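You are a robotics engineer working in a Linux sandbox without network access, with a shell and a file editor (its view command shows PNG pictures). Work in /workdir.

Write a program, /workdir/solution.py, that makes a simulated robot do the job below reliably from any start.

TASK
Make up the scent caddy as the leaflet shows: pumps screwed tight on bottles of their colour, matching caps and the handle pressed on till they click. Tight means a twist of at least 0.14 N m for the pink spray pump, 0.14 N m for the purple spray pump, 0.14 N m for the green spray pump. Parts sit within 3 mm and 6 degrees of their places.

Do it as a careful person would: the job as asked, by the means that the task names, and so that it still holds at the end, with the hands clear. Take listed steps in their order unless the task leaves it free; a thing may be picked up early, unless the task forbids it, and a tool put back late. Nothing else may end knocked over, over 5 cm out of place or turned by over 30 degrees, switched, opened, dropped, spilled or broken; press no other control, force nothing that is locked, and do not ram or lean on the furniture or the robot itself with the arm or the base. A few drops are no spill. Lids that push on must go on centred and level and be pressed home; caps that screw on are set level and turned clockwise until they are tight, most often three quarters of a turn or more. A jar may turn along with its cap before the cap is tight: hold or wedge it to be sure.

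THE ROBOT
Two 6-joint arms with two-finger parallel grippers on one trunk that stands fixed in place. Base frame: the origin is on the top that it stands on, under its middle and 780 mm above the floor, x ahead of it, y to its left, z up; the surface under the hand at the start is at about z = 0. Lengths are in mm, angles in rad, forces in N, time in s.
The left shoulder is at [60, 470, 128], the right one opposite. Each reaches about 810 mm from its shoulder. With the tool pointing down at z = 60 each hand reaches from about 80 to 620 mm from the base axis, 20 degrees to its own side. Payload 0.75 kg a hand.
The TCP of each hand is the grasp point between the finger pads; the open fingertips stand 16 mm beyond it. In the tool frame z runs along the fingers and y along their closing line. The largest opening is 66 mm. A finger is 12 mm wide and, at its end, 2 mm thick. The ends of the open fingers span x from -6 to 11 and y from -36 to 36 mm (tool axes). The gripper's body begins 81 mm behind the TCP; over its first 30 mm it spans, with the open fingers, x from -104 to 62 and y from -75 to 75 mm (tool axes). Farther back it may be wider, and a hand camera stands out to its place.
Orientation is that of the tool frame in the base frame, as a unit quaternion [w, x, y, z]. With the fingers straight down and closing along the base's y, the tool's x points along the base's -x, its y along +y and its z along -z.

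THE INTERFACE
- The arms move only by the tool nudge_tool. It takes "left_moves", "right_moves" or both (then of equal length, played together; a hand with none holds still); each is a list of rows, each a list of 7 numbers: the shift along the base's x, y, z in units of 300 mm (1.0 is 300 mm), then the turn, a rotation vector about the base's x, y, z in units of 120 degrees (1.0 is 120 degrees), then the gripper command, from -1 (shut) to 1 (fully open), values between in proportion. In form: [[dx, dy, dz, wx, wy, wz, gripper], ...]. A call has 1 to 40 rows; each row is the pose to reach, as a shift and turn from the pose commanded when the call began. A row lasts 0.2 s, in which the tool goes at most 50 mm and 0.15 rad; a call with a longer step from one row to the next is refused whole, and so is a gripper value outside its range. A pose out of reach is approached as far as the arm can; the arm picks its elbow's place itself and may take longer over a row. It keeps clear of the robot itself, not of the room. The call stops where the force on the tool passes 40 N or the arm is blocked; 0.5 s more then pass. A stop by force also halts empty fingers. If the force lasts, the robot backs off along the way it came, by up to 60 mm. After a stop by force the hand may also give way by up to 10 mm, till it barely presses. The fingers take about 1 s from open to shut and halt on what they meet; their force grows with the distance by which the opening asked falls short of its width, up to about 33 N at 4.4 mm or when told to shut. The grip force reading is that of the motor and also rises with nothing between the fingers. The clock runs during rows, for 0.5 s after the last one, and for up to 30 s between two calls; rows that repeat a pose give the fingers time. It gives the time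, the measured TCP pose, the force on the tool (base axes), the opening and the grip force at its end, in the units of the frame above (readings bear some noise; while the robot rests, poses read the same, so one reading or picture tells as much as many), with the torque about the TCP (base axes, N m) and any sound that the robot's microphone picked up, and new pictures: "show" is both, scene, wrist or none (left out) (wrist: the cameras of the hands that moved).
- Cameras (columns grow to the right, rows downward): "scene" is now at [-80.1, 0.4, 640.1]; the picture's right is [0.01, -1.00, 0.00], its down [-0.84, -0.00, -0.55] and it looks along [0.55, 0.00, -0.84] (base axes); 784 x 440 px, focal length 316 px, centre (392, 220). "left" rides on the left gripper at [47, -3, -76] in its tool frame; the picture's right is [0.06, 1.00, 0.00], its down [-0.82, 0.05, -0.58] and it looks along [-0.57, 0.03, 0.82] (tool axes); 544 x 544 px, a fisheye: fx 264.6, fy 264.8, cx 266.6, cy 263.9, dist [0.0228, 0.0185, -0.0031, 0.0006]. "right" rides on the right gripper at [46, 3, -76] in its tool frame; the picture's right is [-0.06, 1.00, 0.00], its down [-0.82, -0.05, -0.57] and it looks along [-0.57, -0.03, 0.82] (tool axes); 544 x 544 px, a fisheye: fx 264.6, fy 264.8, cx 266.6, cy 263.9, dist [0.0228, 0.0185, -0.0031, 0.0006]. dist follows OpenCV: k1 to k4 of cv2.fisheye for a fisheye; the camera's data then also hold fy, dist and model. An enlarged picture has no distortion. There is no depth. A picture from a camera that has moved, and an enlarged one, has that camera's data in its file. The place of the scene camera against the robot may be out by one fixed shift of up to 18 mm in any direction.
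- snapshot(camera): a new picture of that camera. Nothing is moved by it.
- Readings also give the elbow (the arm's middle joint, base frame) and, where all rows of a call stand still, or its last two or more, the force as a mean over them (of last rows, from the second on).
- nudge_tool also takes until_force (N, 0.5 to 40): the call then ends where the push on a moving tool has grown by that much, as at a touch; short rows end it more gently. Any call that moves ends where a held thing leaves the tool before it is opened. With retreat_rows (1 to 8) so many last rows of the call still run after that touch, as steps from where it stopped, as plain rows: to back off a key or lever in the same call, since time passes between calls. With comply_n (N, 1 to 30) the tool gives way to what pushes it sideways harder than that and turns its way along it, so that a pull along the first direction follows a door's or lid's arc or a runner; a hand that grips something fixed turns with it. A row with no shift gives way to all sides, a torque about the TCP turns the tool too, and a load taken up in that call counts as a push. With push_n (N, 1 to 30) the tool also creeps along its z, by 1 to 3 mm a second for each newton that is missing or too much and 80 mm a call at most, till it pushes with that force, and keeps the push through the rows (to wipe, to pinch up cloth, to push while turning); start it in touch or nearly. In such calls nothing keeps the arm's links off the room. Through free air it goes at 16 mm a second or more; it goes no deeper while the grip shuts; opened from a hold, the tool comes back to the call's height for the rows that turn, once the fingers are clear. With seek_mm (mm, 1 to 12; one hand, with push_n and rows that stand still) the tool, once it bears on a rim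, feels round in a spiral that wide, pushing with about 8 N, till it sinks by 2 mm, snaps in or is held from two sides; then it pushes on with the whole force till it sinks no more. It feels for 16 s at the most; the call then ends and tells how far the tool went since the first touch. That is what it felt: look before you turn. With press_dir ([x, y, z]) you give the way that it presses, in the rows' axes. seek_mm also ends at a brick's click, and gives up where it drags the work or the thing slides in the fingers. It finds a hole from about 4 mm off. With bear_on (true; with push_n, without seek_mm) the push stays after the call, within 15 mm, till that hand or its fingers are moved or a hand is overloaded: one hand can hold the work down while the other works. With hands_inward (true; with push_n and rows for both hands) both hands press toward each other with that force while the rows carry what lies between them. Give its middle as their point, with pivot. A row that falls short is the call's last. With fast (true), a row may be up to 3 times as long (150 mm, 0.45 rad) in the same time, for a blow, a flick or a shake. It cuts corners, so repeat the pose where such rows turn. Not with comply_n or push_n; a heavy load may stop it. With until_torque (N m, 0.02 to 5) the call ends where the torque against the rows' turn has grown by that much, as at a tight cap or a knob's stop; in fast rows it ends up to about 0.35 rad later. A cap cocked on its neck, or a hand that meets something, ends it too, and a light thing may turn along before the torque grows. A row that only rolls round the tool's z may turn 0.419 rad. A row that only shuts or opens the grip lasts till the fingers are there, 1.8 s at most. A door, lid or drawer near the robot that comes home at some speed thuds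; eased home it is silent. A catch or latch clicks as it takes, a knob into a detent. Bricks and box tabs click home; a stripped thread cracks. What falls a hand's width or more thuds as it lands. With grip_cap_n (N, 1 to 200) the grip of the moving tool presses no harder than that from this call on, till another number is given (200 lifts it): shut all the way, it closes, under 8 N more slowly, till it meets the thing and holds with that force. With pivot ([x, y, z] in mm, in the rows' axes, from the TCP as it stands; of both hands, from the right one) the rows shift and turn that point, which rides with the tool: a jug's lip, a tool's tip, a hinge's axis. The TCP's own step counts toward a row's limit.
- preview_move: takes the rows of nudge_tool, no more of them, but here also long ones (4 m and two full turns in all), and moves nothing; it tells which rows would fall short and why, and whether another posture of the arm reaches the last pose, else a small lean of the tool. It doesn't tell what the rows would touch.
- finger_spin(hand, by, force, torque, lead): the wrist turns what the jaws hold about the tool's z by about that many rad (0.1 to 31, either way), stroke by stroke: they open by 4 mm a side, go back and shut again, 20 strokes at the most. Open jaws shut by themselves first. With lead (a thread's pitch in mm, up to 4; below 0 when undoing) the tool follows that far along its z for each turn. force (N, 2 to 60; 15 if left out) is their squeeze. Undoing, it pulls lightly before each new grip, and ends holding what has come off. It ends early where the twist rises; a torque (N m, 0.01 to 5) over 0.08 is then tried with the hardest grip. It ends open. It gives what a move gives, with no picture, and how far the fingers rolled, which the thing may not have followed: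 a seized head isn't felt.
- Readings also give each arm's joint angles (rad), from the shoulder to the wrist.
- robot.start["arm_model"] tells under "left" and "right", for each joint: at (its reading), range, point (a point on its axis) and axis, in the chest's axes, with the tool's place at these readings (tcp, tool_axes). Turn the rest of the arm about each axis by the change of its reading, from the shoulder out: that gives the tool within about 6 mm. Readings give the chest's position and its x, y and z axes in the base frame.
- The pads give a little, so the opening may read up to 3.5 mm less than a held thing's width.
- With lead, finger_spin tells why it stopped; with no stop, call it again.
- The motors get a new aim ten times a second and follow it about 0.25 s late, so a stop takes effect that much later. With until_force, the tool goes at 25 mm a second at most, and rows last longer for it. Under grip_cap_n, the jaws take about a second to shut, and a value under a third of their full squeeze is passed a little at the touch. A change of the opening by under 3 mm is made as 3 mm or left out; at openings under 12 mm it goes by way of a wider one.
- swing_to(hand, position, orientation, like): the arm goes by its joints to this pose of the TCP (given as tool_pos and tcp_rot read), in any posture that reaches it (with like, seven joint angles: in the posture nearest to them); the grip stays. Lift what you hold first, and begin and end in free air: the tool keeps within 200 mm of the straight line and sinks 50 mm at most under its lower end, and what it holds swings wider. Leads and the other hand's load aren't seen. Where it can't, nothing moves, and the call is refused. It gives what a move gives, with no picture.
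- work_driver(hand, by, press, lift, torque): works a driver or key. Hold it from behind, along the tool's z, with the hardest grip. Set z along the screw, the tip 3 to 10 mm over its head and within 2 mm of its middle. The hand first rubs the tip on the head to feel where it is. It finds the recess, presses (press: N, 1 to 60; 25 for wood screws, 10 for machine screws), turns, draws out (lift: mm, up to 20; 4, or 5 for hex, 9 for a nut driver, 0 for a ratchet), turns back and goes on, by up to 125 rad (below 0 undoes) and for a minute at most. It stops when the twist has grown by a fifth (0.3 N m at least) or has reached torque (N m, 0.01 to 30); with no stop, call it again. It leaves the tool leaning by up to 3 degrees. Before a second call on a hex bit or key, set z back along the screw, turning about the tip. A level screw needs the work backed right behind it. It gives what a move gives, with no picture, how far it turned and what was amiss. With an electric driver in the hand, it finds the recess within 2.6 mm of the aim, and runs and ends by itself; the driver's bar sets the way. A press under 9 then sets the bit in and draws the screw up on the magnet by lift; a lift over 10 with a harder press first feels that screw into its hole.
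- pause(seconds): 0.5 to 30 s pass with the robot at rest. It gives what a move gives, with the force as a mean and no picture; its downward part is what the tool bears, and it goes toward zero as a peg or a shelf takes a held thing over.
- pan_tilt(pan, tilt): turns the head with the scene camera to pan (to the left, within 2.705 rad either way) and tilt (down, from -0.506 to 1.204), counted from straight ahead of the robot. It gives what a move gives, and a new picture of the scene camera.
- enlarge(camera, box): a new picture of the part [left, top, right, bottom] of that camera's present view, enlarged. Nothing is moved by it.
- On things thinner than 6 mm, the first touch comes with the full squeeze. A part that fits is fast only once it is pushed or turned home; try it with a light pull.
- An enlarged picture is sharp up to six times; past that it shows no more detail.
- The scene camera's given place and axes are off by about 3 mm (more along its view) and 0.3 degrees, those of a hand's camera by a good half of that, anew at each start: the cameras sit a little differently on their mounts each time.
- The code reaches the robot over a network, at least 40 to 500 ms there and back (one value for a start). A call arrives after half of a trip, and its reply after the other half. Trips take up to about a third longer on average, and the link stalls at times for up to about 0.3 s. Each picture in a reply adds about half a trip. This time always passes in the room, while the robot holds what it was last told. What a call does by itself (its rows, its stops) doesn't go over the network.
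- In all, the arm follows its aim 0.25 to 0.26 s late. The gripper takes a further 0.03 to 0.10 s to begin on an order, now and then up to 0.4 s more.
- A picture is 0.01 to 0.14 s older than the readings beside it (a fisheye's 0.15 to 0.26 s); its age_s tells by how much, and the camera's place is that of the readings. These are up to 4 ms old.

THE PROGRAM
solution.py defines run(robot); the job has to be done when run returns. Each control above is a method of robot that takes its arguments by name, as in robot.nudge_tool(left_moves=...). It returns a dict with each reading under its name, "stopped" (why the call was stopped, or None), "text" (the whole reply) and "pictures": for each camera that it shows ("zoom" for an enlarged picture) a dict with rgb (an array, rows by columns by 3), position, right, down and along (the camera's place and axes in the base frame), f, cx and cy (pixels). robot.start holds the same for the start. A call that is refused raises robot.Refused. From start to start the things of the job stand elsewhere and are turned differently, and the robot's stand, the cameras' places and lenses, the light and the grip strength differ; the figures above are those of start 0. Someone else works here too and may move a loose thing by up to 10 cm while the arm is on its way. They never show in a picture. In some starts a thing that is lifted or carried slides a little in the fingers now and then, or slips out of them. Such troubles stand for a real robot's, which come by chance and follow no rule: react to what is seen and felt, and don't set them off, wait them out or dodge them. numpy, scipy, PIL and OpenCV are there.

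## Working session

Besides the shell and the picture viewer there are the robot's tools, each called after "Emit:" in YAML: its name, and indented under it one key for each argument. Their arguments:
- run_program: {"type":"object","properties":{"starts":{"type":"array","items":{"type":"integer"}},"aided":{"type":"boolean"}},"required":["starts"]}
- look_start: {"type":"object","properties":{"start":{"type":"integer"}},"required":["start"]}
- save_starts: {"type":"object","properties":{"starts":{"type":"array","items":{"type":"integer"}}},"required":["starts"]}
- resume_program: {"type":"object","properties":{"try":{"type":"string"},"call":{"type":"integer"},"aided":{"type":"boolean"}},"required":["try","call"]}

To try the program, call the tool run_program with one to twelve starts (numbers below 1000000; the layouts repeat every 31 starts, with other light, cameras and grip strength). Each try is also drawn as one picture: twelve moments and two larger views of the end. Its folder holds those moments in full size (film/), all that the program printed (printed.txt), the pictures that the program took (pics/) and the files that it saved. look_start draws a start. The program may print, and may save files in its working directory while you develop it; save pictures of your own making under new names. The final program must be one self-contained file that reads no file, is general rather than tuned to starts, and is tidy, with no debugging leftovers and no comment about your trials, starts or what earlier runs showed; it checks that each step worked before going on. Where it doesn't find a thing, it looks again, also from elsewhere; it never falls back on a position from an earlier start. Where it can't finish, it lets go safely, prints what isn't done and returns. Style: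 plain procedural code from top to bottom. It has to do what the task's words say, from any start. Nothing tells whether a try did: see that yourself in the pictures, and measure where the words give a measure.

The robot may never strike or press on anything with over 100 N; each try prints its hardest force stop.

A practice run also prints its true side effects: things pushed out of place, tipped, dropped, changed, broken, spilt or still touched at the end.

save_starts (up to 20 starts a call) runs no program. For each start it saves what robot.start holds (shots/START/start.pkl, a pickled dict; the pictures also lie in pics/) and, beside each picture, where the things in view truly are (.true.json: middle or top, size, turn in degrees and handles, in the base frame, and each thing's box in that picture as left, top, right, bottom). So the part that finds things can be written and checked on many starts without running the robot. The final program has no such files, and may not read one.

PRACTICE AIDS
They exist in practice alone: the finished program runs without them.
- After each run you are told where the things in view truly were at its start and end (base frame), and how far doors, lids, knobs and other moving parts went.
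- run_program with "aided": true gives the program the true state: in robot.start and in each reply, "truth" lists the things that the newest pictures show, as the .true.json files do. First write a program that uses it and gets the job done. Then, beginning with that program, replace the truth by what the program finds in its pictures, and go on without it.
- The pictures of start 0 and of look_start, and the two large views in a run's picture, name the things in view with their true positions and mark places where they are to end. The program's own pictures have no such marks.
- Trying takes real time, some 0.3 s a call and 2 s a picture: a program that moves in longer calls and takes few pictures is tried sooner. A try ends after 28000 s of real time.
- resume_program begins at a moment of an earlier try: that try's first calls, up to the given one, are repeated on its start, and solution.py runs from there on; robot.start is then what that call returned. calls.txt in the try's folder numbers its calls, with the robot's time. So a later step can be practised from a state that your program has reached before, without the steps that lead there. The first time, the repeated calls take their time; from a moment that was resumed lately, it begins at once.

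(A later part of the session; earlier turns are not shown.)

```bash
cd /workdir; ls runs/*/; cat runs/005*/printed.txt | sed 's/  */ /g'
```

```text
runs/002_start1/:
pics

runs/004_start0/:
calls.txt
film
film.png
pics
printed.txt
solution.py

runs/005_start0/:
calls.txt
film
film.png
log.pkl
pics
printed.txt
solution.py
[0. 0. 0.] err [ 0.4 0.6 -0.1] [-0.005, -0.003, 1.0, -0.006] [0.876, 0.14, 0.0, 1.194, 0.002, 1.824, 0.869] [3.2, 3.2, 4.4] None
[ 26.1 91.6 -117.5] err [-2.5 -5.1 -1.5] [-0.007, -0.004, 1.0, -0.009] [0.955, 0.417, 0.0, 1.187, 0.002, 1.56, 0.948] [-4.4, -8.0, -2.2] None
[0. 0. 0.] err [-2.3 -4.8 -1.8] [-0.006, -0.003, 1.0, -0.009] [0.955, 0.419, 0.0, 1.187, 0.002, 1.559, 0.948] [-4.3, -8.4, -1.0] None
[0. 0. 0.] err [-2.3 -4.8 -1.8] [-0.006, -0.003, 1.0, -0.009] [0.955, 0.419, 0.0, 1.187, 0.002, 1.559, 0.948] [-4.4, -6.2, -1.7] None
[1.5 0. 0. ] err [-2.7 -3.4 -1.5] [-0.005, -0.003, 1.0, -0.007] [0.955, 0.422, 0.0, 1.178, 0.002, 1.559, 0.948] [-4.5, -7.7, -3.0] None
[1.5 0. 0. ] err [-3.3 -2.6 -2.2] [-0.005, -0.003, 1.0, -0.007] [0.955, 0.428, 0.0, 1.173, 0.002, 1.559, 0.948] [-5.5, -6.8, -2.4] None
[1.5 0. 0. ] err [-4.3 -1.6 -1.4] [-0.005, -0.003, 1.0, -0.007] [0.955, 0.431, 0.0, 1.164, 0.002, 1.564, 0.948] [-6.2, -7.0, -2.5] None
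[1.5 0. 0. ] err [-4.9 -0.5 -1.3] [-0.005, -0.004, 1.0, -0.007] [0.955, 0.438, 0.0, 1.154, 0.002, 1.569, 0.946] [-5.8, -7.1, -3.5] None
[1.5 0. 0. ] err [-5.7 -1. -1.4] [-0.005, -0.004, 1.0, -0.007] [0.951, 0.438, 0.0, 1.152, 0.002, 1.569, 0.944] [-5.3, -6.6, -3.2] None
[1.5 0. 0. ] err [-5. -1.9 -1.4] [-0.005, -0.003, 1.0, -0.007] [0.948, 0.44, 0.0, 1.15, 0.002, 1.571, 0.941] [-5.9, -7.5, -2.4] None
[1.5 0. 0. ] err [-5.5 -2. -1.6] [-0.006, -0.003, 1.0, -0.008] [0.946, 0.443, 0.0, 1.147, 0.002, 1.573, 0.939] [-5.3, -6.6, -3.0] None
[1.5 0. 0. ] err [-4.8 -1. -1.8] [-0.005, -0.003, 1.0, -0.007] [0.942, 0.45, 0.0, 1.134, 0.002, 1.574, 0.935] [-5.7, -7.6, -2.7] None
[-1.5 0. 0. ] err [-2.7 -1.5 -1.4] [-0.005, -0.003, 1.0, -0.007] [0.941, 0.45, 0.0, 1.133, 0.002, 1.576, 0.935] [-1.5, -2.3, -0.2] None
[-1.5 0. 0. ] err [-1.1 -1.5 -1.4] [-0.005, -0.003, 1.0, -0.007] [0.941, 0.45, 0.0, 1.133, 0.002, 1.576, 0.935] [-2.6, -4.0, -0.9] None
[-1.5 0. 0. ] err [ 0.6 -1.2 -1.7] [-0.004, -0.002, 1.0, -0.006] [0.941, 0.45, 0.0, 1.134, 0.002, 1.573, 0.935] [2.0, 2.4, 1.7] None
[-1.5 0. 0. ] err [ 1.6 -1.9 -2.6] [-0.006, -0.002, 1.0, -0.008] [0.941, 0.45, 0.0, 1.138, 0.002, 1.573, 0.937] [3.7, 4.8, 2.3] None
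[-1.5 0. 0. ] err [ 1.3 -1.7 -5.6] [-0.007, -0.002, 1.0, -0.01] [0.944, 0.45, 0.0, 1.148, 0.002, 1.569, 0.939] [5.9, 6.5, 1.9] None
[-1.5 0. 0. ] err [ 1. -1.1 -6.7] [-0.008, -0.003, 1.0, -0.01] [0.948, 0.45, 0.0, 1.152, 0.002, 1.567, 0.942] [5.5, 6.8, 1.5] None
[-1.5 0. 0. ] err [ 0.8 -0.9 -9.6] [-0.01, -0.003, 1.0, -0.012] [0.951, 0.45, 0.0, 1.161, 0.002, 1.562, 0.944] [6.5, 7.6, 0.1] None
[-1.5 0. 0. ] err [ 1.7 -1.5 -9.8] [-0.01, -0.002, 1.0, -0.014] [0.951, 0.449, 0.0, 1.164, 0.002, 1.562, 0.948] [6.6, 9.4, 2.4] None
[0. 1.5 0. ] err [ -0.3 -2. -10. ] [-0.01, -0.003, 1.0, -0.014] [0.956, 0.449, 0.0, 1.164, 0.002, 1.564, 0.951] [3.4, 2.6, -1.3] None
[0. 1.5 0. ] err [-0.2 -3.6 -9.2] [-0.01, -0.002, 1.0, -0.015] [0.956, 0.449, 0.0, 1.162, 0.002, 1.567, 0.951] [-0.8, -2.3, -3.8] None
[0. 1.5 0. ] err [-0.7 -4.7 -8.1] [-0.01, -0.002, 1.0, -0.014] [0.958, 0.449, 0.0, 1.159, 0.002, 1.571, 0.953] [-1.3, -3.2, -2.8] None
[0. 1.5 0. ] err [-0.2 -4.7 -3.6] [-0.009, -0.002, 1.0, -0.011] [0.958, 0.449, 0.0, 1.143, 0.002, 1.58, 0.953] [-2.7, -5.0, -3.2] None
[0. 1.5 0. ] err [-0.1 -5.2 -1.7] [-0.007, -0.002, 1.0, -0.01] [0.96, 0.449, 0.0, 1.136, 0.002, 1.58, 0.955] [-4.1, -6.8, -2.5] None
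[0. 1.5 0. ] err [-0.9 -4.7 -0.5] [-0.006, -0.002, 1.0, -0.009] [0.963, 0.452, 0.0, 1.129, 0.002, 1.583, 0.958] [-5.1, -7.8, -2.3] None
[0. 1.5 0. ] err [-0.3 -4.9 -0.7] [-0.006, -0.002, 1.0, -0.009] [0.963, 0.457, 0.0, 1.121, 0.002, 1.585, 0.96] [-4.6, -7.4, -2.8] None
[0. 1.5 0. ] err [-0.1 -4.8 -1. ] [-0.006, -0.001, 1.0, -0.009] [0.965, 0.463, 0.0, 1.114, 0.002, 1.587, 0.962] [-5.3, -8.4, -2.7] None
[ 0. -1.5 0. ] err [-0.7 -2.4 -0.5] [-0.005, -0.002, 1.0, -0.008] [0.967, 0.463, 0.0, 1.112, 0.002, 1.587, 0.963] [0.3, 0.8, 0.5] None
[ 0. -1.5 0. ] err [-1.1 -1.3 -2.3] [-0.006, -0.002, 1.0, -0.009] [0.967, 0.463, 0.0, 1.117, 0.002, 1.583, 0.963] [3.0, 3.5, 2.6] None
[ 0. -1.5 0. ] err [-1.3 -0.4 -3.7] [-0.007, -0.002, 1.0, -0.01] [0.967, 0.463, 0.0, 1.121, 0.002, 1.583, 0.963] [3.7, 5.5, 2.6] None
[ 0. -1.5 0. ] err [-1.3 1.1 -3.7] [-0.007, -0.002, 1.0, -0.01] [0.967, 0.463, 0.0, 1.122, 0.002, 1.583, 0.963] [3.1, 4.5, 3.0] None
[ 0. -1.5 0. ] err [-1.5 1.3 -6.5] [-0.009, -0.002, 1.0, -0.012] [0.965, 0.463, 0.0, 1.131, 0.002, 1.58, 0.96] [5.4, 7.5, 1.2] None
[ 0. -1.5 0. ] err [-2. 1. -8.7] [-0.01, -0.003, 1.0, -0.015] [0.965, 0.461, 0.0, 1.141, 0.002, 1.576, 0.96] [5.8, 9.7, 2.6] None
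[ 0. -1.5 0. ] err [-1.6 1. -8.4] [-0.01, -0.003, 1.0, -0.015] [0.962, 0.457, 0.0, 1.147, 0.002, 1.574, 0.956] [5.6, 9.1, 1.1] None
[ 0. -1.5 0. ] err [-2.4 1.6 -9. ] [-0.01, -0.003, 1.0, -0.014] [0.962, 0.452, 0.0, 1.157, 0.002, 1.569, 0.956] [5.9, 9.3, 1.4] None
[0. 0. 1.5] err [-3. 0.9 -9.9] [-0.01, -0.003, 1.0, -0.014] [0.962, 0.447, 0.0, 1.162, 0.002, 1.567, 0.956] [7.3, 9.1, 1.0] None
[0. 0. 1.5] err [ -3.4 -0.3 -11.2] [-0.012, -0.003, 1.0, -0.017] [0.962, 0.447, 0.0, 1.161, 0.002, 1.574, 0.956] [-0.8, -0.2, -3.1] None
[0. 0. 1.5] err [ -3.6 -0.9 -12.3] [-0.013, -0.003, 1.0, -0.018] [0.962, 0.447, 0.0, 1.161, 0.002, 1.578, 0.955] [0.8, 1.1, -2.2] None
[0. 0. 1.5] err [ -3.3 -0.5 -11.4] [-0.012, -0.003, 1.0, -0.017] [0.962, 0.447, 0.0, 1.152, 0.002, 1.585, 0.955] [0.2, 0.4, -2.8] None
[0. 0. 1.5] err [ -3.4 -0.9 -11.7] [-0.013, -0.003, 1.0, -0.018] [0.96, 0.447, 0.0, 1.148, 0.002, 1.59, 0.955] [-0.9, 0.3, -3.4] None
[0. 0. 1.5] err [ -2.4 -0.9 -10.5] [-0.011, -0.003, 1.0, -0.017] [0.96, 0.447, 0.0, 1.14, 0.002, 1.595, 0.953] [-0.3, -0.8, -3.7] None
[0. 0. 1.5] err [ -2.5 -0.9 -11.4] [-0.012, -0.003, 1.0, -0.017] [0.96, 0.447, 0.0, 1.138, 0.002, 1.599, 0.953] [-0.1, -0.3, -2.8] None
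[0. 0. 1.5] err [ -2.6 -1.1 -11.3] [-0.012, -0.003, 1.0, -0.017] [0.96, 0.447, 0.0, 1.133, 0.002, 1.604, 0.953] [-0.8, -0.5, -4.3] None
[ 0. 0. -1.5] err [-2.6 -1.1 -9.8] [-0.012, -0.003, 1.0, -0.017] [0.96, 0.447, 0.0, 1.133, 0.002, 1.604, 0.953] [0.8, 2.5, -1.7] None
[ 0. 0. -1.5] err [-1.8 0.1 -8.7] [-0.011, -0.003, 1.0, -0.015] [0.96, 0.447, 0.0, 1.133, 0.002, 1.597, 0.953] [4.0, 6.4, 0.7] None
[ 0. 0. -1.5] err [-1.7 0.2 -9.5] [-0.011, -0.003, 1.0, -0.014] [0.96, 0.447, 0.0, 1.141, 0.002, 1.588, 0.953] [6.2, 10.0, 2.4] None
[ 0. 0. -1.5] err [-1.8 -0.2 -9.4] [-0.011, -0.003, 1.0, -0.014] [0.96, 0.447, 0.0, 1.147, 0.002, 1.585, 0.953] [6.6, 7.8, 1.9] None
[ 0. 0. -1.5] err [-1.5 0.2 -8. ] [-0.01, -0.003, 1.0, -0.014] [0.96, 0.447, 0.0, 1.147, 0.002, 1.581, 0.953] [3.4, 6.7, 1.7] None
[ 0. 0. -1.5] err [-1.8 0.3 -7.8] [-0.01, -0.003, 1.0, -0.013] [0.96, 0.447, 0.0, 1.15, 0.002, 1.578, 0.953] [5.1, 8.4, 2.1] None
[ 0. 0. -1.5] err [-2. -0.2 -9.1] [-0.01, -0.003, 1.0, -0.014] [0.96, 0.447, 0.0, 1.161, 0.002, 1.569, 0.953] [5.6, 8.8, 2.5] None
[ 0. 0. -1.5] err [-1.5 0.3 -8.9] [-0.009, -0.003, 1.0, -0.013] [0.96, 0.447, 0.0, 1.164, 0.002, 1.564, 0.953] [5.7, 9.3, 1.1] None
[25. 0. 0.] err [-2.3 -2.6 -2.4] [-0.006, -0.002, 1.0, -0.008] [0.916, 0.485, 0.0, 1.079, 0.002, 1.597, 0.911] [-5.7, -8.2, -3.0] None
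[-25. 0. 0.] err [ 1.6 -1.9 -9.2] [-0.01, -0.003, 1.0, -0.014] [0.951, 0.449, 0.0, 1.162, 0.002, 1.566, 0.946] [6.1, 8.7, 1.7] None
[-25. 0. 0.] err [ 0.6 -3.1 -7.1] [-0.01, -0.003, 1.0, -0.014] [0.995, 0.387, 0.0, 1.253, 0.002, 1.536, 0.99] [5.1, 9.1, 0.9] None
[25. 0. 0.] err [-3.9 -3.8 -2. ] [-0.006, -0.002, 1.0, -0.008] [0.958, 0.417, 0.0, 1.189, 0.002, 1.557, 0.953] [-6.3, -7.8, -3.0] None
[ 0. 25. 0.] err [-2.2 -5.2 -1.8] [-0.006, -0.003, 1.0, -0.009] [0.983, 0.503, 0.0, 1.049, 0.002, 1.611, 0.977] [-4.8, -8.4, -3.0] None
[ 0. -25. 0.] err [-2.7 0.8 -9.1] [-0.01, -0.002, 1.0, -0.014] [0.962, 0.449, 0.0, 1.161, 0.002, 1.567, 0.956] [6.1, 9.4, 1.8] None
[ 0. -25. 0.] err [-0.9 0.4 -7.6] [-0.01, -0.003, 1.0, -0.013] [0.927, 0.372, 0.0, 1.279, 0.002, 1.525, 0.922] [4.5, 9.1, 2.1] None
[ 0. 25. 0.] err [-1.6 -5.8 -1.9] [-0.006, -0.003, 1.0, -0.008] [0.953, 0.417, 0.0, 1.189, 0.002, 1.557, 0.946] [-3.6, -8.2, -1.8] None
[ 0. 0. 25.] err [-0.8 -4. -2.3] [-0.006, -0.003, 1.0, -0.008] [0.953, 0.424, 0.0, 1.094, 0.002, 1.644, 0.948] [-5.9, -8.2, -3.2] None
[ 0. 0. -25.] err [ 0. -3. -0.7] [-0.005, -0.002, 1.0, -0.006] [0.953, 0.426, 0.0, 1.169, 0.002, 1.562, 0.948] [2.1, 1.5, 1.9] None
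[ 0. 0. -25.] err [-0.3 -3. 2. ] [-0.003, -0.002, 1.0, -0.004] [0.953, 0.426, 0.0, 1.246, 0.002, 1.482, 0.948] [1.3, 0.7, 2.2] None
[ 0. 0. 25.] err [-1.2 -4.4 -4.3] [-0.008, -0.002, 1.0, -0.01] [0.953, 0.426, 0.0, 1.182, 0.002, 1.559, 0.948] [-3.4, -6.1, -3.5] None
```

```bash
cd /workdir; cat > dev/kin0.py <<'E'
import numpy as np, pickle
from scipy.spatial.transform import Rotation as Rot
J6=[0,1,3,4,5,6]
def mk(start,h):
    m=start['arm_model'][h]
    return dict(at=np.array(m['at'])[J6],pt=np.array(m['point'])[J6]+start['chest position'],ax=np.array(m['axis'])[J6],tcp=np.array(m['tcp'])+start['chest position'],R=np.array(m['tool_axes']).T)
def fk(m,q,jac=False):
    R=np.eye(3);t=np.zeros(3);ax=[];pt=[]
    for i in range(6):
        a=m['ax'][i]/np.linalg.norm(m['ax'][i]);p=m['pt'][i]
        ax.append(R@a);pt.append(R@p+t)
        Ri=Rot.from_rotvec(a*(q[i]-m['at'][i])).as_matrix()
        t=R@(p-Ri@p)+t;R=R@Ri
    p=R@m['tcp']+t;Rr=R@m['R']
    if not jac: return p,Rr
    J=np.array([[*np.cross(a,p-c),*a] for a,c in zip(ax,pt)]).T
    return p,Rr,J
def ik(m,p,R,q):
    q=np.array(q,float)
    for i in range(30):
        p0,R0,J=fk(m,q,True)
        e=np.r_[p-p0,Rot.from_matrix(R@R0.T).as_rotvec()]
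        q+=np.clip(np.linalg.solve(J,e),-.3,.3)
        if abs(e).max()<1e-5: break
    return q
def quatR(q): return Rot.from_quat([q[1],q[2],q[3],q[0]]).as_matrix()
E
python3 - <<'E'
import sys; sys.path.insert(0,'dev')
from kin0 import *
np.set_printoptions(suppress=True,linewidth=200)
s=pickle.load(open('shots/0/start.pkl','rb')); m=mk(s,'right')
print(m['R'],quatR(s['right_tcp_rot']))
log=pickle.load(open('runs/005_start0/log.pkl','rb'))
R0=quatR(s['right_tcp_rot'])
for i,(c,r) in enumerate(log):
    q=np.array(r['right_joint angles'])[J6]
    qc=ik(m,c,R0,q)
    p,R=fk(m,q)
    if i%2==0 or i>50: print(i,np.round((qc-ik(m,log[1][0],R0,q))*1000).astype(int),np.round((q-qc)*1000,0).astype(int),np.round(p-r['right_tool_pos'],1))
E
```

```text
[[-0.9999 -0.0056 -0.0129]
 [-0.0054  0.9999 -0.0145]
 [ 0.013  -0.0144 -0.9998]] [[-0.99991001 -0.00608343 -0.01195688]
 [-0.00591544  0.99988401 -0.01403468]
 [ 0.01204087 -0.01396269 -0.99983002]]
0 [ -81 -297   44   -1  253  -80] [ 1 -1  2  1 -4  1] [-0.7  0.2 -0.1]
2 [0 0 0 0 0 0] [  0 -19  39   0 -15  -1] [-0.9 -0.  -0.8]
4 [-3  3 -6  0  2 -3] [  2 -20  36   0 -17   2] [-0.8  0.2  0.2]
6 [ -8  11 -17   0   6  -8] [  7 -18  33   0 -17   7] [-0.9  0.3 -0. ]
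8 [-13  18 -29   0  11 -13] [  8 -18  33   0 -16   8] [ 0.  -0.   0.2]
10 [-18  25 -40   0  15 -18] [  8 -20  39   0 -17   8] [-1.  -0.  -0.5]
12 [-18  25 -40   0  15 -18] [  3 -13  25   0 -14   4] [-0.3  0.1  0.1]
14 [-13  18 -29   0  11 -13] [ -2  -6  15   0 -12  -1] [-0.4  0.1  0.1]
16 [ -8  11 -17   0   6  -8] [ -4   1  17   0 -12  -2] [-0.5 -0.2 -0.1]
18 [-3  3 -6  0  2 -3] [ -2   8  19   0 -14  -2] [-0.5 -0.1 -0. ]
20 [ 2  5 -8  0  3  2] [ -1   6  24   0 -13   1] [-0.4 -0.   0. ]
22 [  5  15 -24   0   9   5] [ -3  -4  35   0 -12  -1] [-1.  -0.1 -0.4]
24 [  9  25 -40   0  15   9] [ -4 -14  28   0 -10  -2] [-0.7  0.4  0. ]
26 [ 12  35 -57   0  22  12] [ -5 -16  30   0 -11  -1] [-0.3 -0.1 -0.4]
28 [ 12  35 -57   0  22  12] [ -1 -10  21   0  -9   2] [-0.6 -0.1 -0.8]
30 [  9  25 -40   0  15   9] [ 3  0 13  0 -7  6] [-0.5  0.  -0.3]
32 [  5  15 -24   0   9   5] [ 4 10  7  0 -3  6] [-0.4 -0.4 -0.4]
34 [ 2  5 -8  0  3  2] [ 5 14  7  0 -3  6] [-0.4  0.1 -0.4]
36 [ 0  0 -5  0  5  0] [  7   9  19   0 -12   7] [-0.2  0.  -0. ]
38 [  0   0 -15   0  15   0] [  7   9  28   0 -11   6] [-0.8  0.2 -0.3]
40 [  0   0 -25   0  25   0] [ 5  9 25  0 -9  6] [ 0.  -0.1  0. ]
42 [  0   0 -35   0  35   0] [  5   9  25   0 -10   4] [-0.7  0.1 -0.3]
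44 [  0   0 -35   0  35   0] [ 5  9 20  0 -5  4] [-0.6  0.3 -0.4]
46 [  0   0 -25   0  25   0] [  5   9  18   0 -11   4] [-0.6  0.3 -0.1]
48 [  0   0 -15   0  15   0] [ 5  9 14  0 -8  4] [-0.7  0.4 -0.4]
50 [ 0  0 -5  0  5  0] [  5   9  18   0 -10   4] [-0.5  0.4 -0.5]
51 [0 0 0 0 0 0] [  5   9  16   0 -10   4] [-0.8  0.2 -0.1]
52 [ -41   62 -101   -1   39  -41] [  2 -15  32   1 -16   4] [-0.7  0.4  0.2]
53 [0 0 0 0 0 0] [-4 11 14  0 -8 -3] [-0.4  0.  -0.2]
54 [ 44 -55  86   1 -32  44] [-4  3 19 -1 -7 -2] [-0.3 -0.2 -0.1]
55 [0 0 0 0 0 0] [  3 -21  41   0 -17   4] [-0.5 -0.3 -0.2]
56 [  29   87 -143    1   56   29] [ -1 -23  44  -1 -19   0] [-0.3  0.2 -0.3]
57 [0 0 0 0 0 0] [ 7 11 13  0 -7  7] [-0.4  0.3  0. ]
58 [-31 -78 122  -1 -44 -31] [ 3 12  9  0 -5  5] [-0.6  0.1 -0.4]
59 [0 0 0 0 0 0] [ -2 -21  41   0 -17  -3] [-0.9  0.3 -0.3]
60 [  0   3 -88   0  85   0] [ -2 -17  34   0 -15  -1] [-0.7 -0.1  0.2]
61 [0 0 0 0 0 0] [ -2 -12  21   0 -12  -1] [-0.4  0.4  0.2]
62 [  0   5  75   0 -80   0] [ -2 -17  23   0 -12   0] [-0.6 -0.3 -0.6]
63 [0 0 0 0 0 0] [ -2 -12  34   0 -15  -1] [-0.5  0.1 -0.1]
```

```bash
cd /workdir; python3 - <<'E'
import sys; sys.path.insert(0,'dev')
from kin0 import *
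np.set_printoptions(suppress=True,linewidth=200)
s=pickle.load(open('shots/0/start.pkl','rb')); m=mk(s,'right')
log=pickle.load(open('runs/005_start0/log.pkl','rb'))
R0=quatR(s['right_tcp_rot'])
E=[];T=[]
for i,(c,r) in enumerate(log):
    q=np.array(r['right_joint angles'])[J6]
    qr=ik(m,np.array(r['right_tool_pos']),quatR(r['right_tcp_rot']),q)
    qc=ik(m,c,R0,q)
    p,R,J=fk(m,q,True); J[:3]/=1000
    tau=J.T@np.r_[r['right_force'],r['right_moment']]
    E.append((q-qc)*1000);T.append(tau)
    if i%3==0: print(i,np.round(E[-1]).astype(int),np.round(tau,2))
E=np.array(E)[1:];T=np.array(T)[1:]
for j in range(6):
    a=np.polyfit(E[:,j],T[:,j],1); print(j,a*[1000,1],np.corrcoef(E[:,j],T[:,j])[0,1],T[:,j].min(),T[:,j].max())
E
```

```text
0 [ 1 -1  2  1 -4  1] [-0.13 -0.89 -1.75 -0.   -0.79 -0.03]
3 [  0 -19  39   0 -15  -1] [ 0.09  0.59  2.19  0.09  1.6  -0.08]
6 [  7 -18  33   0 -17   7] [0.44 0.74 2.59 0.24 1.78 0.05]
9 [  8 -19  36   0 -16   8] [0.09 0.66 2.57 0.18 1.8  0.11]
12 [  3 -13  25   0 -14   4] [-0.07 -0.05  0.58 -0.    0.51 -0.  ]
15 [ -4  -2  13   0 -10  -1] [-0.01 -0.76 -1.82  0.03 -1.1  -0.07]
18 [ -2   8  19   0 -14  -2] [-0.34  0.2  -2.22 -0.21 -2.07 -0.08]
21 [ -3   1  30   0 -13  -1] [-0.29  1.65  1.52 -0.17  0.35 -0.03]
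24 [ -4 -14  28   0 -10  -2] [-0.16  0.79  2.27 -0.16  1.49 -0.1 ]
27 [ -4 -16  32  -1 -12  -1] [-0.16  0.82  2.72 -0.13  1.89 -0.04]
30 [ 3  0 13  0 -7  6] [ 0.   -0.91 -2.03 -0.03 -1.22  0.03]
33 [ 6 13  9  0 -4  8] [ 0.3  -0.76 -3.01  0.1  -2.12  0.06]
36 [  7   9  19   0 -12   7] [-0.45  0.02 -2.64 -0.16 -2.21  0.07]
39 [ 7  9 24  0 -9  6] [-0.06  1.26  0.64 -0.02 -0.2   0.09]
42 [  5   9  25   0 -10   4] [-0.04  1.21  0.77 -0.09 -0.07  0.  ]
45 [ 5  9 15  0 -7  4] [ 0.13  0.07 -1.64  0.03 -1.41  0.05]
48 [ 5  9 14  0 -8  4] [ 0.47 -0.43 -1.94  0.19 -1.38  0.03]
51 [  5   9  16   0 -10   4] [ 0.26 -0.03 -2.5   0.09 -2.04  0.05]
54 [-4  3 19 -1 -7 -2] [ 0.41  0.06 -2.44  0.08 -1.96 -0.1 ]
57 [ 7 11 13  0 -7  7] [ 0.1  -0.38 -2.79  0.05 -2.12  0.07]
60 [ -2 -17  34   0 -15  -1] [ 0.05  0.73  2.68 -0.01  1.88 -0.02]
63 [ -2 -12  34   0 -15  -1] [-0.28  1.31  2.41 -0.19  1.28 -0.08]
0 [28.81888686 -0.08422032] 0.4198402498493484 -0.7726897641088722 0.8071966038321263
1 [-18.63658275   0.26773781] -0.2939357142879782 -1.1258020324419789 1.9043244704434243
2 [196.91055146  -4.61609218] 0.895411482739048 -3.1152141026167746 2.885266377828277
3 [189.63408763   0.01675215] 0.28864143859422076 -0.41846559298349667 0.32191493119002795
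4 [-258.39545085   -3.0408235 ] -0.6955963609056506 -2.2632432836997234 1.9256691392291974
5 [18.2429491  -0.04651278] 0.9306977534667414 -0.1006617247992189 0.11192956688147783
```

```bash
cd /workdir
cat > dev/cal0.py <<'E'
import json,numpy as np,cv2
from scipy.optimize import least_squares
from scipy.spatial.transform import Rotation as Rot
D='runs/004_start0/pics/'
C={n:json.load(open(D+f'{n:03d}_zoom.json')) for n in (2,7,8,9)}
obs=[(8,(278,127),(505,350,9)),(9,(494,62),(505,-390,9)),(8,(226,276),(305,300,104)),(8,(364,276),(305,225,104)),(8,(502,276),(305,150,104)),
(9,(252,81),(385,-203,123)),(9,(384,81),(385,-265,123)),(9,(517,81),(385,-327,123)),(9,(239,353),(290,-203,35)),(9,(367,353),(290,-265,35)),(9,(577,251),(352,-383,35))]
def cam(n,x):
    c=C[n];R=Rot.from_rotvec(x[3:]).as_matrix()@np.array([c['right'],c['down'],c['along']]).T
    return np.array(c['position'])+x[:3],R,c
def proj(n,x,P):
    p,R,c=cam(n,x);X=(np.array(P)-p)@R
    return np.array([c['cx'],c['cy']])+c['f']*X[...,:2]/X[...,2:]
f=lambda x:np.r_[np.concatenate([proj(n,x,P)-uv for n,uv,P in obs]),x[3:]/.01]
s=least_squares(f,np.zeros(6));X=s.x
def back(n,uv,axis,val):
    p,R,c=cam(n,X);d=R@[(uv[0]-c['cx'])/c['f'],(uv[1]-c['cy'])/c['f'],1]
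    return np.round(p+d*(val-p[axis])/d[axis],1)
if __name__=='__main__':
    print(X[:3],np.degrees(X[3:]),np.round(s.fun,1))
    for n,b,k in [(7,(60,150,330,360),4),(8,(450,250,590,400),6),(9,(170,55,300,230),5)]:
        im=cv2.imread(D+f'{n:03d}_zoom.png')[b[1]:b[3],b[0]:b[2]]
        cv2.imwrite(f'c{n}.png',cv2.resize(im,None,fx=k,fy=k,interpolation=cv2.INTER_CUBIC))
E
python3 dev/cal0.py
cat > solution.py <<'E'
import numpy as np, cv2, pickle
from scipy.spatial.transform import Rotation as Rot
def quatR(q): return Rot.from_quat([q[1],q[2],q[3],q[0]]).as_matrix()
def ori(yaw,tilt=0,az=0):
    R=Rot.from_euler('z',yaw,degrees=True).as_matrix()@np.diag([-1.,1,-1])
    a=np.radians(az)
    return Rot.from_rotvec(np.radians(tilt)*np.array([np.sin(a),-np.cos(a),0])).as_matrix()@R
def run(robot):
    s=robot.start
    log=[]
    cmd={h:[np.array(s[h+'_tool_pos'],float),quatR(s[h+'_tcp_rot'])] for h in ('left','right')}
    def mv(h,p,R,g=1):
        d=np.array(p,float)-cmd[h][0]; w=Rot.from_matrix(R@cmd[h][1].T).as_rotvec()
        n=int(max(np.linalg.norm(d)/30,np.linalg.norm(w)/.12))+1
        rows=[[*(d/300*(i+1)/n),*(np.degrees(w)/120*(i+1)/n),g] for i in range(n)]
        rows+=[rows[-1]]*2
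        r=robot.nudge_tool(**{h+'_moves':rows})
        cmd[h]=[np.array(p,float),R]
        if r['stopped']: print(h,p,r['stopped'])
        return r
    def look(h,r,zoom=()):
        q=robot.snapshot(camera=h)
        log.append((h,{k:v for k,v in r.items() if k not in('pictures','text')},q['pictures'][h]))
        for b in zoom: robot.enlarge(camera=h,box=b)
    mv('right',[220,-400,300],ori(0))
    mv('left',[300,100,260],ori(0))
    for p,R in [([300,100,230],ori(0)),([335,40,170],ori(0)),([335,40,170],ori(-45)),([335,40,170],ori(-90)),([335,40,170],ori(-135)),([335,40,170],ori(0)),([335,40,170],ori(45)),([335,40,170],ori(90)),([335,-20,150],ori(90,30,-90)),([335,-80,150],ori(90,30,-90)),([335,-80,150],ori(0,30,-90)),([335,-80,170],ori(-90,30,-90))]:
        look('left',mv('left',p,R))
    mv('left',[300,100,230],ori(-90))
    for p,R in [([305,150,220],ori(-90)),([305,225,200],ori(-90)),([305,300,200],ori(-90)),([305,300,200],ori(0)),([400,225,230],ori(0))]:
        look('left',mv('left',p,R))
    mv('left',[260,225,230],ori(0))
    look('left',mv('left',[255,150,130],ori(0,30,0)),[[150,150,390,390]])
    mv('left',[220,400,300],ori(0))
    mv('right',[335,-100,250],ori(0))
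    for p,R in [([335,-80,170],ori(0)),([335,-80,170],ori(45)),([335,-80,170],ori(90)),([335,-80,170],ori(0)),([335,-80,170],ori(-45)),([335,-80,170],ori(-90)),([335,-20,170],ori(-90,30,90)),([335,40,170],ori(-90,35,90)),([335,40,170],ori(0,35,65)),([385,-203,190],ori(0)),([385,-265,190],ori(0)),([385,-327,190],ori(0)),([290,-265,150],ori(0)),([290,-400,120],ori(0))]:
        look('right',mv('right',p,R))
    mv('right',[290,-265,150],ori(0))
    look('right',mv('right',[340,-265,125],ori(0,40,0)),[[150,150,390,390]])
    mv('right',[290,-265,200],ori(0))
    look('right',mv('right',[335,-90,100],ori(0)),[[150,80,390,320]])
    mv('right',[335,-90,200],ori(0))
    mv('right',[220,-400,300],ori(0))
    pickle.dump(log,open('log.pkl','wb'))
E
```

```text
[-5.4970236  -2.81436991 -8.44831966] [-0.02599953 -0.25129011 -0.25932789] [ 1.  -0.2 -0.   0.5 -0.5 -0.  -0.3  0.1 -0.1  0.3  0.1 -0.1  0.7  0.
  0.4  0.2 -0.3  0.2  0.3  0.3 -1.1 -1.3 -0.  -0.4 -0.5]
```

Emit:
run_program:
  starts: [0]

```text
start 0: the program ran to its end; ended at 126 s after 81 calls; force stops 0; side effects: none; picture: runs/006_start0/film.png
truly, at the start (base frame, mm): pink scent bottle middle [305.0, 225.0, 57.0], turned -90.0 degrees; purple scent bottle middle [305.0, 150.0, 57.0], turned -90.0 degrees; green scent bottle middle [305.0, 300.0, 57.0], turned -90.0 degrees; pink spray pump middle [385.0, -327.0, 71.0], turned -90.0 degrees; purple spray pump middle [385.0, -265.0, 71.0], turned -90.0 degrees; green spray pump middle [385.0, -203.0, 71.0], turned -90.0 degrees; pink dust cap middle [352.0, -383.0, 22.0], turned 173.0 degrees; purple dust cap middle [290.0, -265.0, 22.0], turned -90.0 degrees; green dust cap middle [290.0, -203.0, 22.0], turned -90.0 degrees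; grey carrying handle middle [420.0, 225.0, 84.0], turned -90.0 degrees; white bottle holder middle [335.0, -20.0, 31.0], turned -90.0 degrees; scent sprayer board middle [345.0, -20.0, 43.0], turned -90.0 degrees; leaflet middle [630.0, 150.0, 133.0], turned -90.0 degrees; bunch of keys middle [207.0, -444.0, 4.0], turned -90.0 degrees; spray head middle [624.0, -415.0, 111.0], turned 152.0 degrees; heat dial middle [674.0, -214.0, 101.0], turned to 0.0 degrees (shut 0.0, open 270.0)
truly, at the end (base frame, mm): pink scent bottle middle [305.0, 225.0, 57.0], turned -90.0 degrees; purple scent bottle middle [305.0, 150.0, 57.0], turned -90.0 degrees; green scent bottle middle [305.0, 300.0, 57.0], turned -90.0 degrees; pink spray pump middle [385.0, -327.0, 71.0], turned -90.0 degrees; purple spray pump middle [385.0, -265.0, 71.0], turned -90.0 degrees; green spray pump middle [385.0, -203.0, 71.0], turned -90.0 degrees; pink dust cap middle [352.0, -383.0, 22.0], turned 173.0 degrees; purple dust cap middle [290.0, -265.0, 22.0], turned -90.0 degrees; green dust cap middle [290.0, -203.0, 22.0], turned -90.0 degrees; grey carrying handle middle [420.0, 225.0, 84.0], turned -90.0 degrees; bunch of keys middle [207.0, -444.0, 4.0], turned -90.0 degrees; left brass key middle [200.0, -468.0, 2.0], turned to -60.0 degrees (shut -60.0, open 60.0); right brass key middle [231.0, -481.0, 2.0], turned to -60.0 degrees (shut -60.0, open 60.0); folded blue jersey middle [405.0, -648.0, 93.0], turned -91.0 degrees; folded brown cloth middle [427.0, -675.0, 119.0], its own corners [[293.0, -564.0, 117.0], [295.0, -570.0, 119.0], [299.0, -571.0, 121.0], [306.0, -567.0, 122.0]], 27% lying open; folded teal batik headscarf middle [429.0, -684.0, 126.0], its own corners [[308.0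, -580.0, 125.0], [309.0, -586.0, 126.0], [314.0, -586.0, 128.0], [320.0, -583.0, 129.0]], 27% lying open
truly, parts that move: heat dial turns from 0 (shut) to 270 (open) degrees: 0 at the start, 0 to 0 on the way, 0 at the end; left brass key turns from -60 (shut) to 60 (open) degrees: -60 at the start, -60 to -60 on the way, -60 at the end; right brass key turns from -60 (shut) to 60 (open) degrees: -60 at the start, -60 to -60 on the way, -60 at the end; spray trigger turns from 0 (shut) to 20 (open) degrees: -0 at the start, -0 to -0 on the way, -0 at the end
```

```bash
cd /workdir; python3 - <<'E'
import pickle,cv2,numpy as np,glob
log=pickle.load(open('runs/006_start0/log.pkl','rb'))
ims=[l[2]['rgb'][...,::-1] for l in log]
sel=[1,3,8,9,11,14,17,19]
cv2.imwrite('m1.png',np.vstack([np.hstack([cv2.resize(ims[i],(400,400),interpolation=cv2.INTER_AREA) for i in sel[k:k+4]]) for k in (0,4)]))
z=sorted(glob.glob('runs/006_start0/pics/*zoom.png'))
cv2.imwrite('m2.png',np.hstack([cv2.imread(f) for f in z]))
print(z)
E
```

```text
['runs/006_start0/pics/050_zoom.png', 'runs/006_start0/pics/092_zoom.png', 'runs/006_start0/pics/097_zoom.png']
```

View /workdir/m1.png

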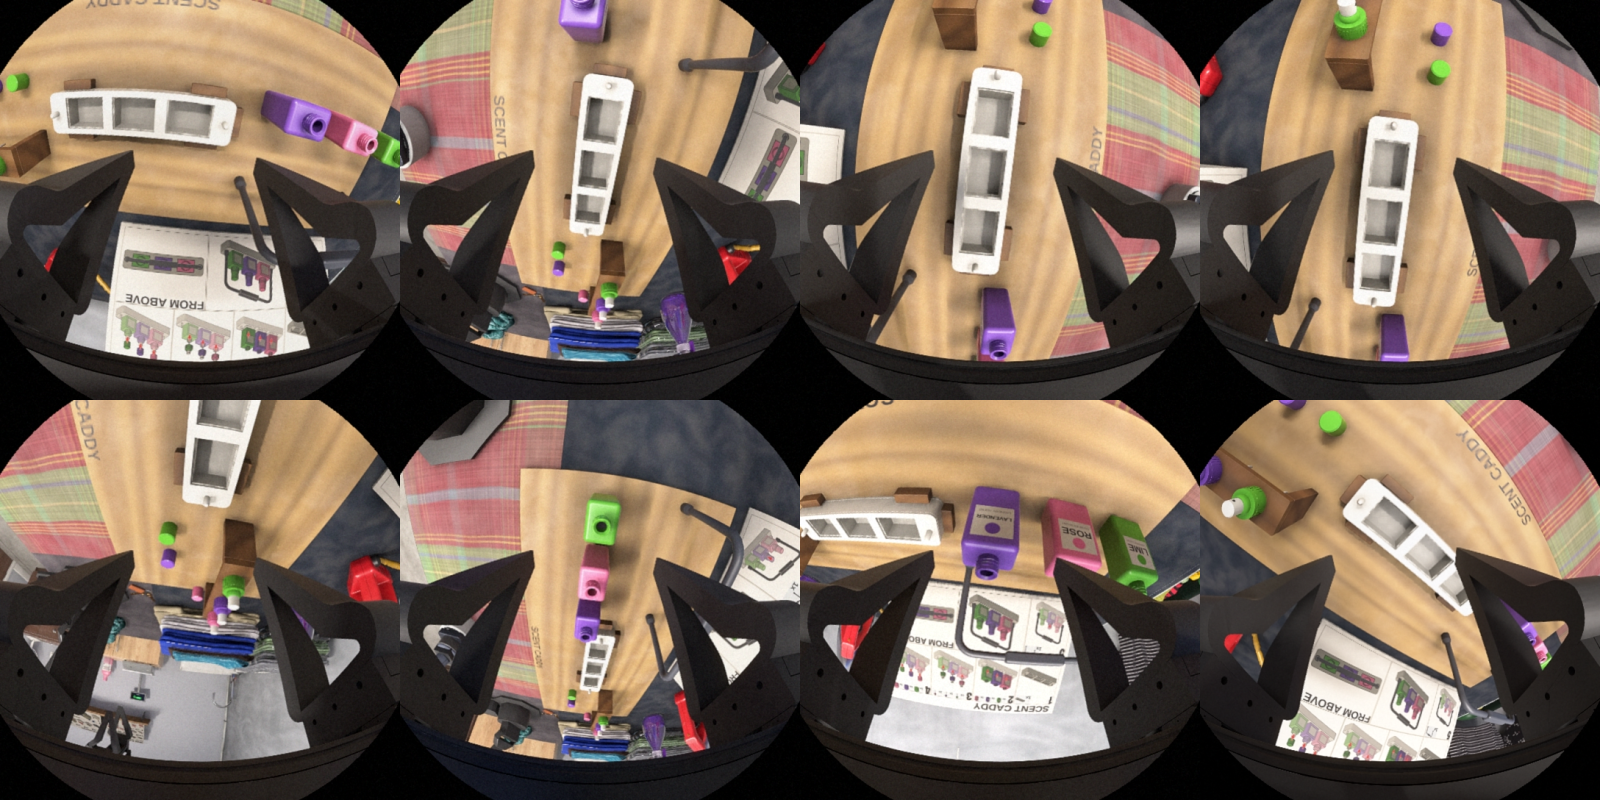

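View /workdir/m2.png

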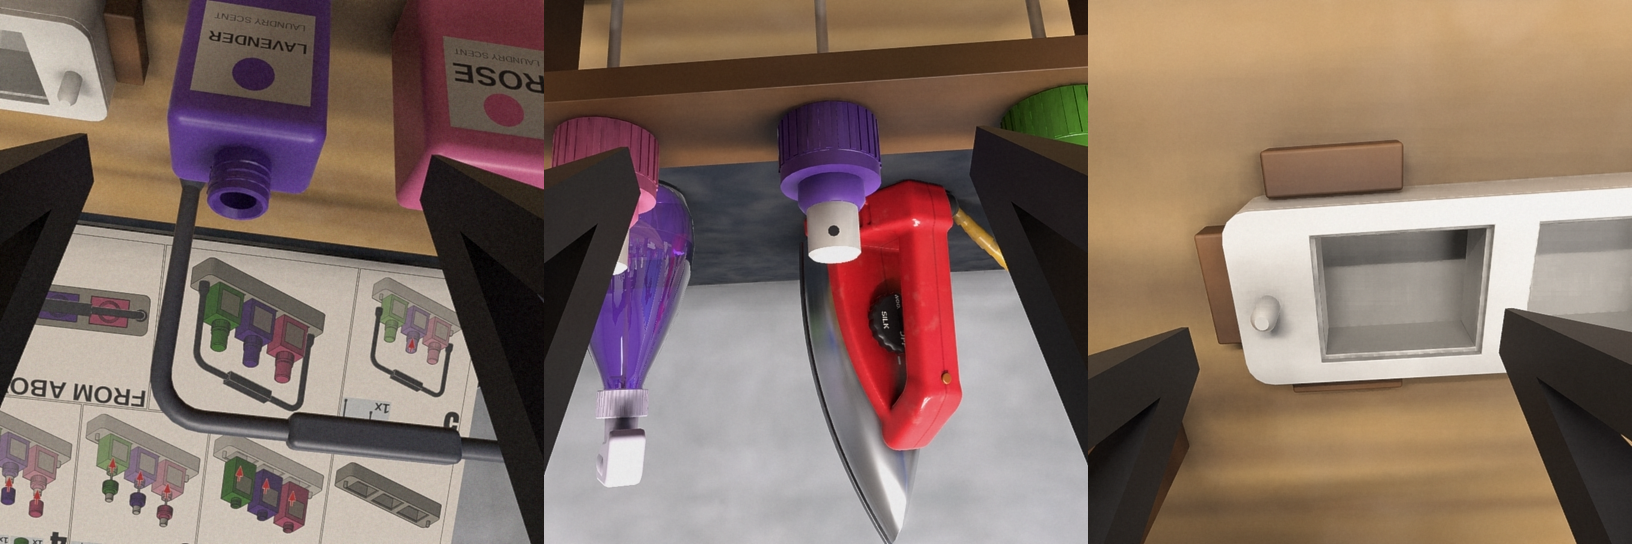

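```bash
cd /workdir; python3 - <<'E'
import cv2,numpy as np
a=cv2.imread('c7.png');b=cv2.imread('c9.png')
def grid(im,x0,y0,k,st=20):
    im=im.copy()
    for x in range((x0//st+1)*st,x0+im.shape[1]//k,st):
        cv2.line(im,((x-x0)*k,0),((x-x0)*k,10),(255,0,0),1);cv2.putText(im,str(x),((x-x0)*k-12,22),0,.4,(255,0,0),1)
    for y in range((y0//st+1)*st,y0+im.shape[0]//k,st):
        cv2.line(im,(0,(y-y0)*k),(10,(y-y0)*k),(255,0,0),1);cv2.putText(im,str(y),(12,(y-y0)*k+4),0,.4,(255,0,0),1)
    return im
a=grid(a,60,150,4);b=grid(b,170,55,5)
cv2.imwrite('m1.png',np.hstack([a,b[:840]]))
E
```

```text
(no output)
```

View /workdir/m1.png

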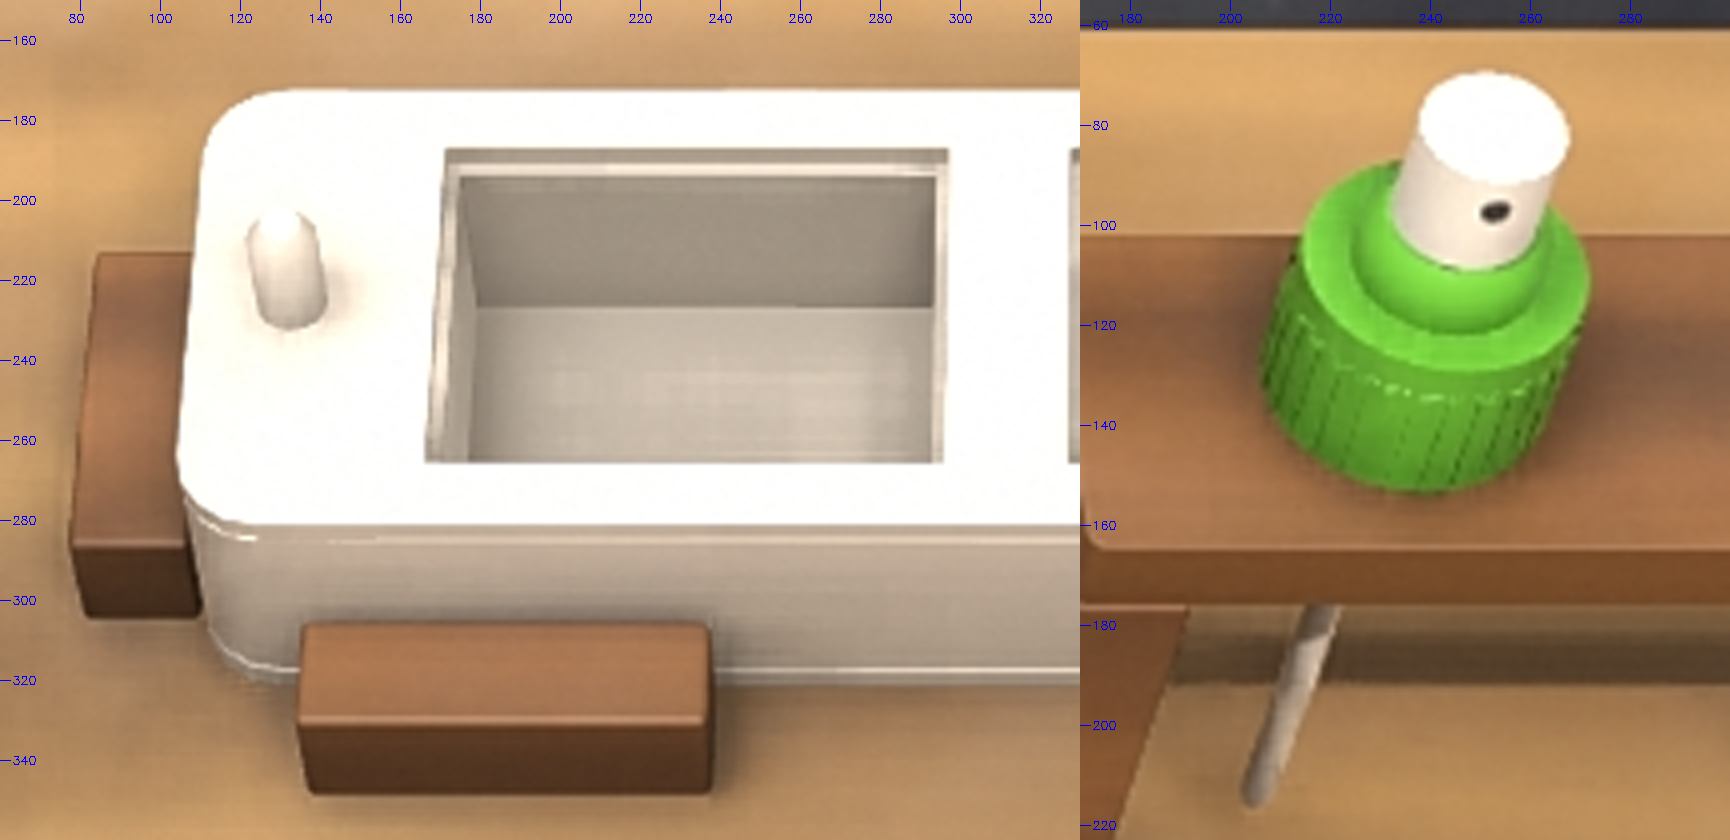

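```bash
cd /workdir; python3 - <<'E'
import sys; sys.path.insert(0,'dev')
from cal0 import *
P=lambda s,*a:print(s,back(*a))
P('top back',7,(200,172.4),0,361);P('top front',7,(200,281.2),0,309);P('bottom front',7,(260,321),0,309)
for uv in [(171.3,187),(297,187),(166.3,265.8),(295.8,265.8),(175,194),(293.5,194),(106.5,240),(132.5,222.5)]: P('z39 %s'%(uv,),7,uv,2,39)
P('floor',7,(230,226.7),0,352.5);P('ledge',7,(230,194),0,352.5);P('pegtip',7,(131,204),0,335)
P('pegL',7,(123.3,222),2,40);P('pegR',7,(141.8,222),2,40)
for uv in [(134.5,331),(238,331),(136,305.5),(237.5,305.5),(84,213),(77.5,287)]: P('blk %s'%(uv,),7,uv,2,23)
for uv in [(137.5,348.5),(238,348.5),(81,304.5),(110,304.5)]: P('blk9 %s'%(uv,),7,uv,2,9)
print('pump')
P('top c',9,(252.8,80.5),0,385);P('top L',9,(237.5,80.5),2,123);P('top R',9,(268,80.5),2,123)
P('act bottom front',9,(248,108.8),0,378.2);P('shoulder bottom front',9,(244.5,121.5),0,376.3);P('collar top front',9,(243,129),0,372);P('collar top back',9,(234,87),0,397);P('collar bottom front',9,(238,153.3),0,371.6)
P('collar top L',9,(214.3,106),2,103);P('R',9,(272,110),2,103);P('sh L',9,(224.7,105),2,103);P('sh R',9,(263,107),2,103)
P('rack back',9,(190,102),2,85);P('rack front',9,(190,164.5),2,85);P('rack fb',9,(190,175.5),0,365);P('tube',9,(204.7,215),0,385);P('tubeL',9,(208,197),0,385);P('tubeR',9,(214.7,197),0,385)
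for uv in [(163,102),(172,164),(565,163),(548,102)]: P('rack %s'%(uv,),9,uv,2,85)
for uv in [(143,255),(167,255),(483,255),(509,255)]: P('rackfoot %s'%(uv,),9,uv,2,9)
print('handle')
for uv in [(304,59),(448,59),(376,43),(376,77),(260,51),(260,68)]: P('h %s'%(uv,),8,uv,0,420)
import cv2
im=cv2.imread(D+'008_zoom.png')
a=cv2.resize(im[30:240,410:620],None,fx=4,fy=4,interpolation=cv2.INTER_CUBIC);b=cv2.resize(im[255:395,455:585],None,fx=6,fy=6,interpolation=cv2.INTER_CUBIC)
def grid(im,x0,y0,k,st=20):
    im=im.copy()
    for x in range((x0//st+1)*st,x0+im.shape[1]//k,st):
        cv2.line(im,((x-x0)*k,0),((x-x0)*k,10),(255,0,0),1);cv2.putText(im,str(x),((x-x0)*k-12,22),0,.4,(255,0,0),1)
    for y in range((y0//st+1)*st,y0+im.shape[0]//k,st):
        cv2.line(im,(0,(y-y0)*k),(10,(y-y0)*k),(255,0,0),1);cv2.putText(im,str(y),(12,(y-y0)*k+4),0,.4,(255,0,0),1)
    return im
cv2.imwrite('m1.png',np.hstack([grid(a,410,30,4),grid(b,455,255,6)]))
E
```

```text
top back [361.   55.8  39.7]
top front [309.   53.5  39.3]
bottom front [309.   31.5  10.9]
z39 (171.3, 187) [354.2  67.   39. ]
z39 (297, 187) [354.3  17.   39. ]
z39 (166.3, 265.8) [316.4  66.9  39. ]
z39 (295.8, 265.8) [316.4  16.8  39. ]
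z39 (175, 194) [350.8  65.3  39. ]
z39 (293.5, 194) [350.9  18.3  39. ]
z39 (106.5, 240) [328.5  90.9  39. ]
z39 (132.5, 222.5) [336.9  81.3  39. ]
floor [352.5  44.8  14.2]
ledge [352.5  43.7  36.7]
pegtip [335.   80.3  53.9]
pegL [336.4  84.8  40. ]
pegR [336.4  77.5  40. ]
blk (134.5, 331) [296.6  79.5  23. ]
blk (238, 331) [296.7  39.3  23. ]
blk (136, 305.5) [308.4  79.6  23. ]
blk (237.5, 305.5) [308.5  39.9  23. ]
blk (84, 213) [353.  103.5  23. ]
blk (77.5, 287) [317.1 103.2  23. ]
blk9 (137.5, 348.5) [297.3  79.6   9. ]
blk9 (238, 348.5) [297.3  40.    9. ]
blk9 (81, 304.5) [317.9 103.6   9. ]
blk9 (110, 304.5) [317.9  92.    9. ]
pump
top c [ 385.  -203.3  123.2]
top L [ 385.2 -196.2  123. ]
top R [ 385.2 -210.5  123. ]
act bottom front [ 378.2 -202.9  111.1]
shoulder bottom front [ 376.3 -202.6  104.3]
collar top front [ 372.  -201.3  103.9]
collar top back [ 397.  -200.5  105.7]
collar bottom front [ 371.6 -203.    86.6]
collar top L [ 387.2 -190.2  103. ]
R [ 384.7 -217.4  103. ]
sh L [ 387.9 -195.2  103. ]
sh R [ 386.6 -213.4  103. ]
rack back [ 405.9 -184.9   85. ]
rack front [ 365.9 -179.4   85. ]
rack fb [ 365.  -180.8   77.7]
tube [ 385.  -203.3   20.4]
tubeL [ 385.  -201.7   35.6]
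tubeR [ 385.  -205.2   35.6]
rack (163, 102) [ 405.9 -171.4   85. ]
rack (172, 164) [ 366.2 -170.7   85. ]
rack (565, 163) [ 367.1 -360.4   85. ]
rack (548, 102) [ 406.2 -362.8   85. ]
rackfoot (143, 255) [ 367.2 -170.9    9. ]
rackfoot (167, 255) [ 367.3 -183.5    9. ]
rackfoot (483, 255) [ 367.5 -349.7    9. ]
rackfoot (509, 255) [ 367.5 -363.4    9. ]
handle
h (304, 59) [420.  266.3 153. ]
h (448, 59) [420.  185.5 153.1]
h (376, 43) [420.  222.6 164.9]
h (376, 77) [420.  229.8 139.3]
h (260, 51) [420.  288.9 158.9]
h (260, 68) [420.  293.5 146.1]
```

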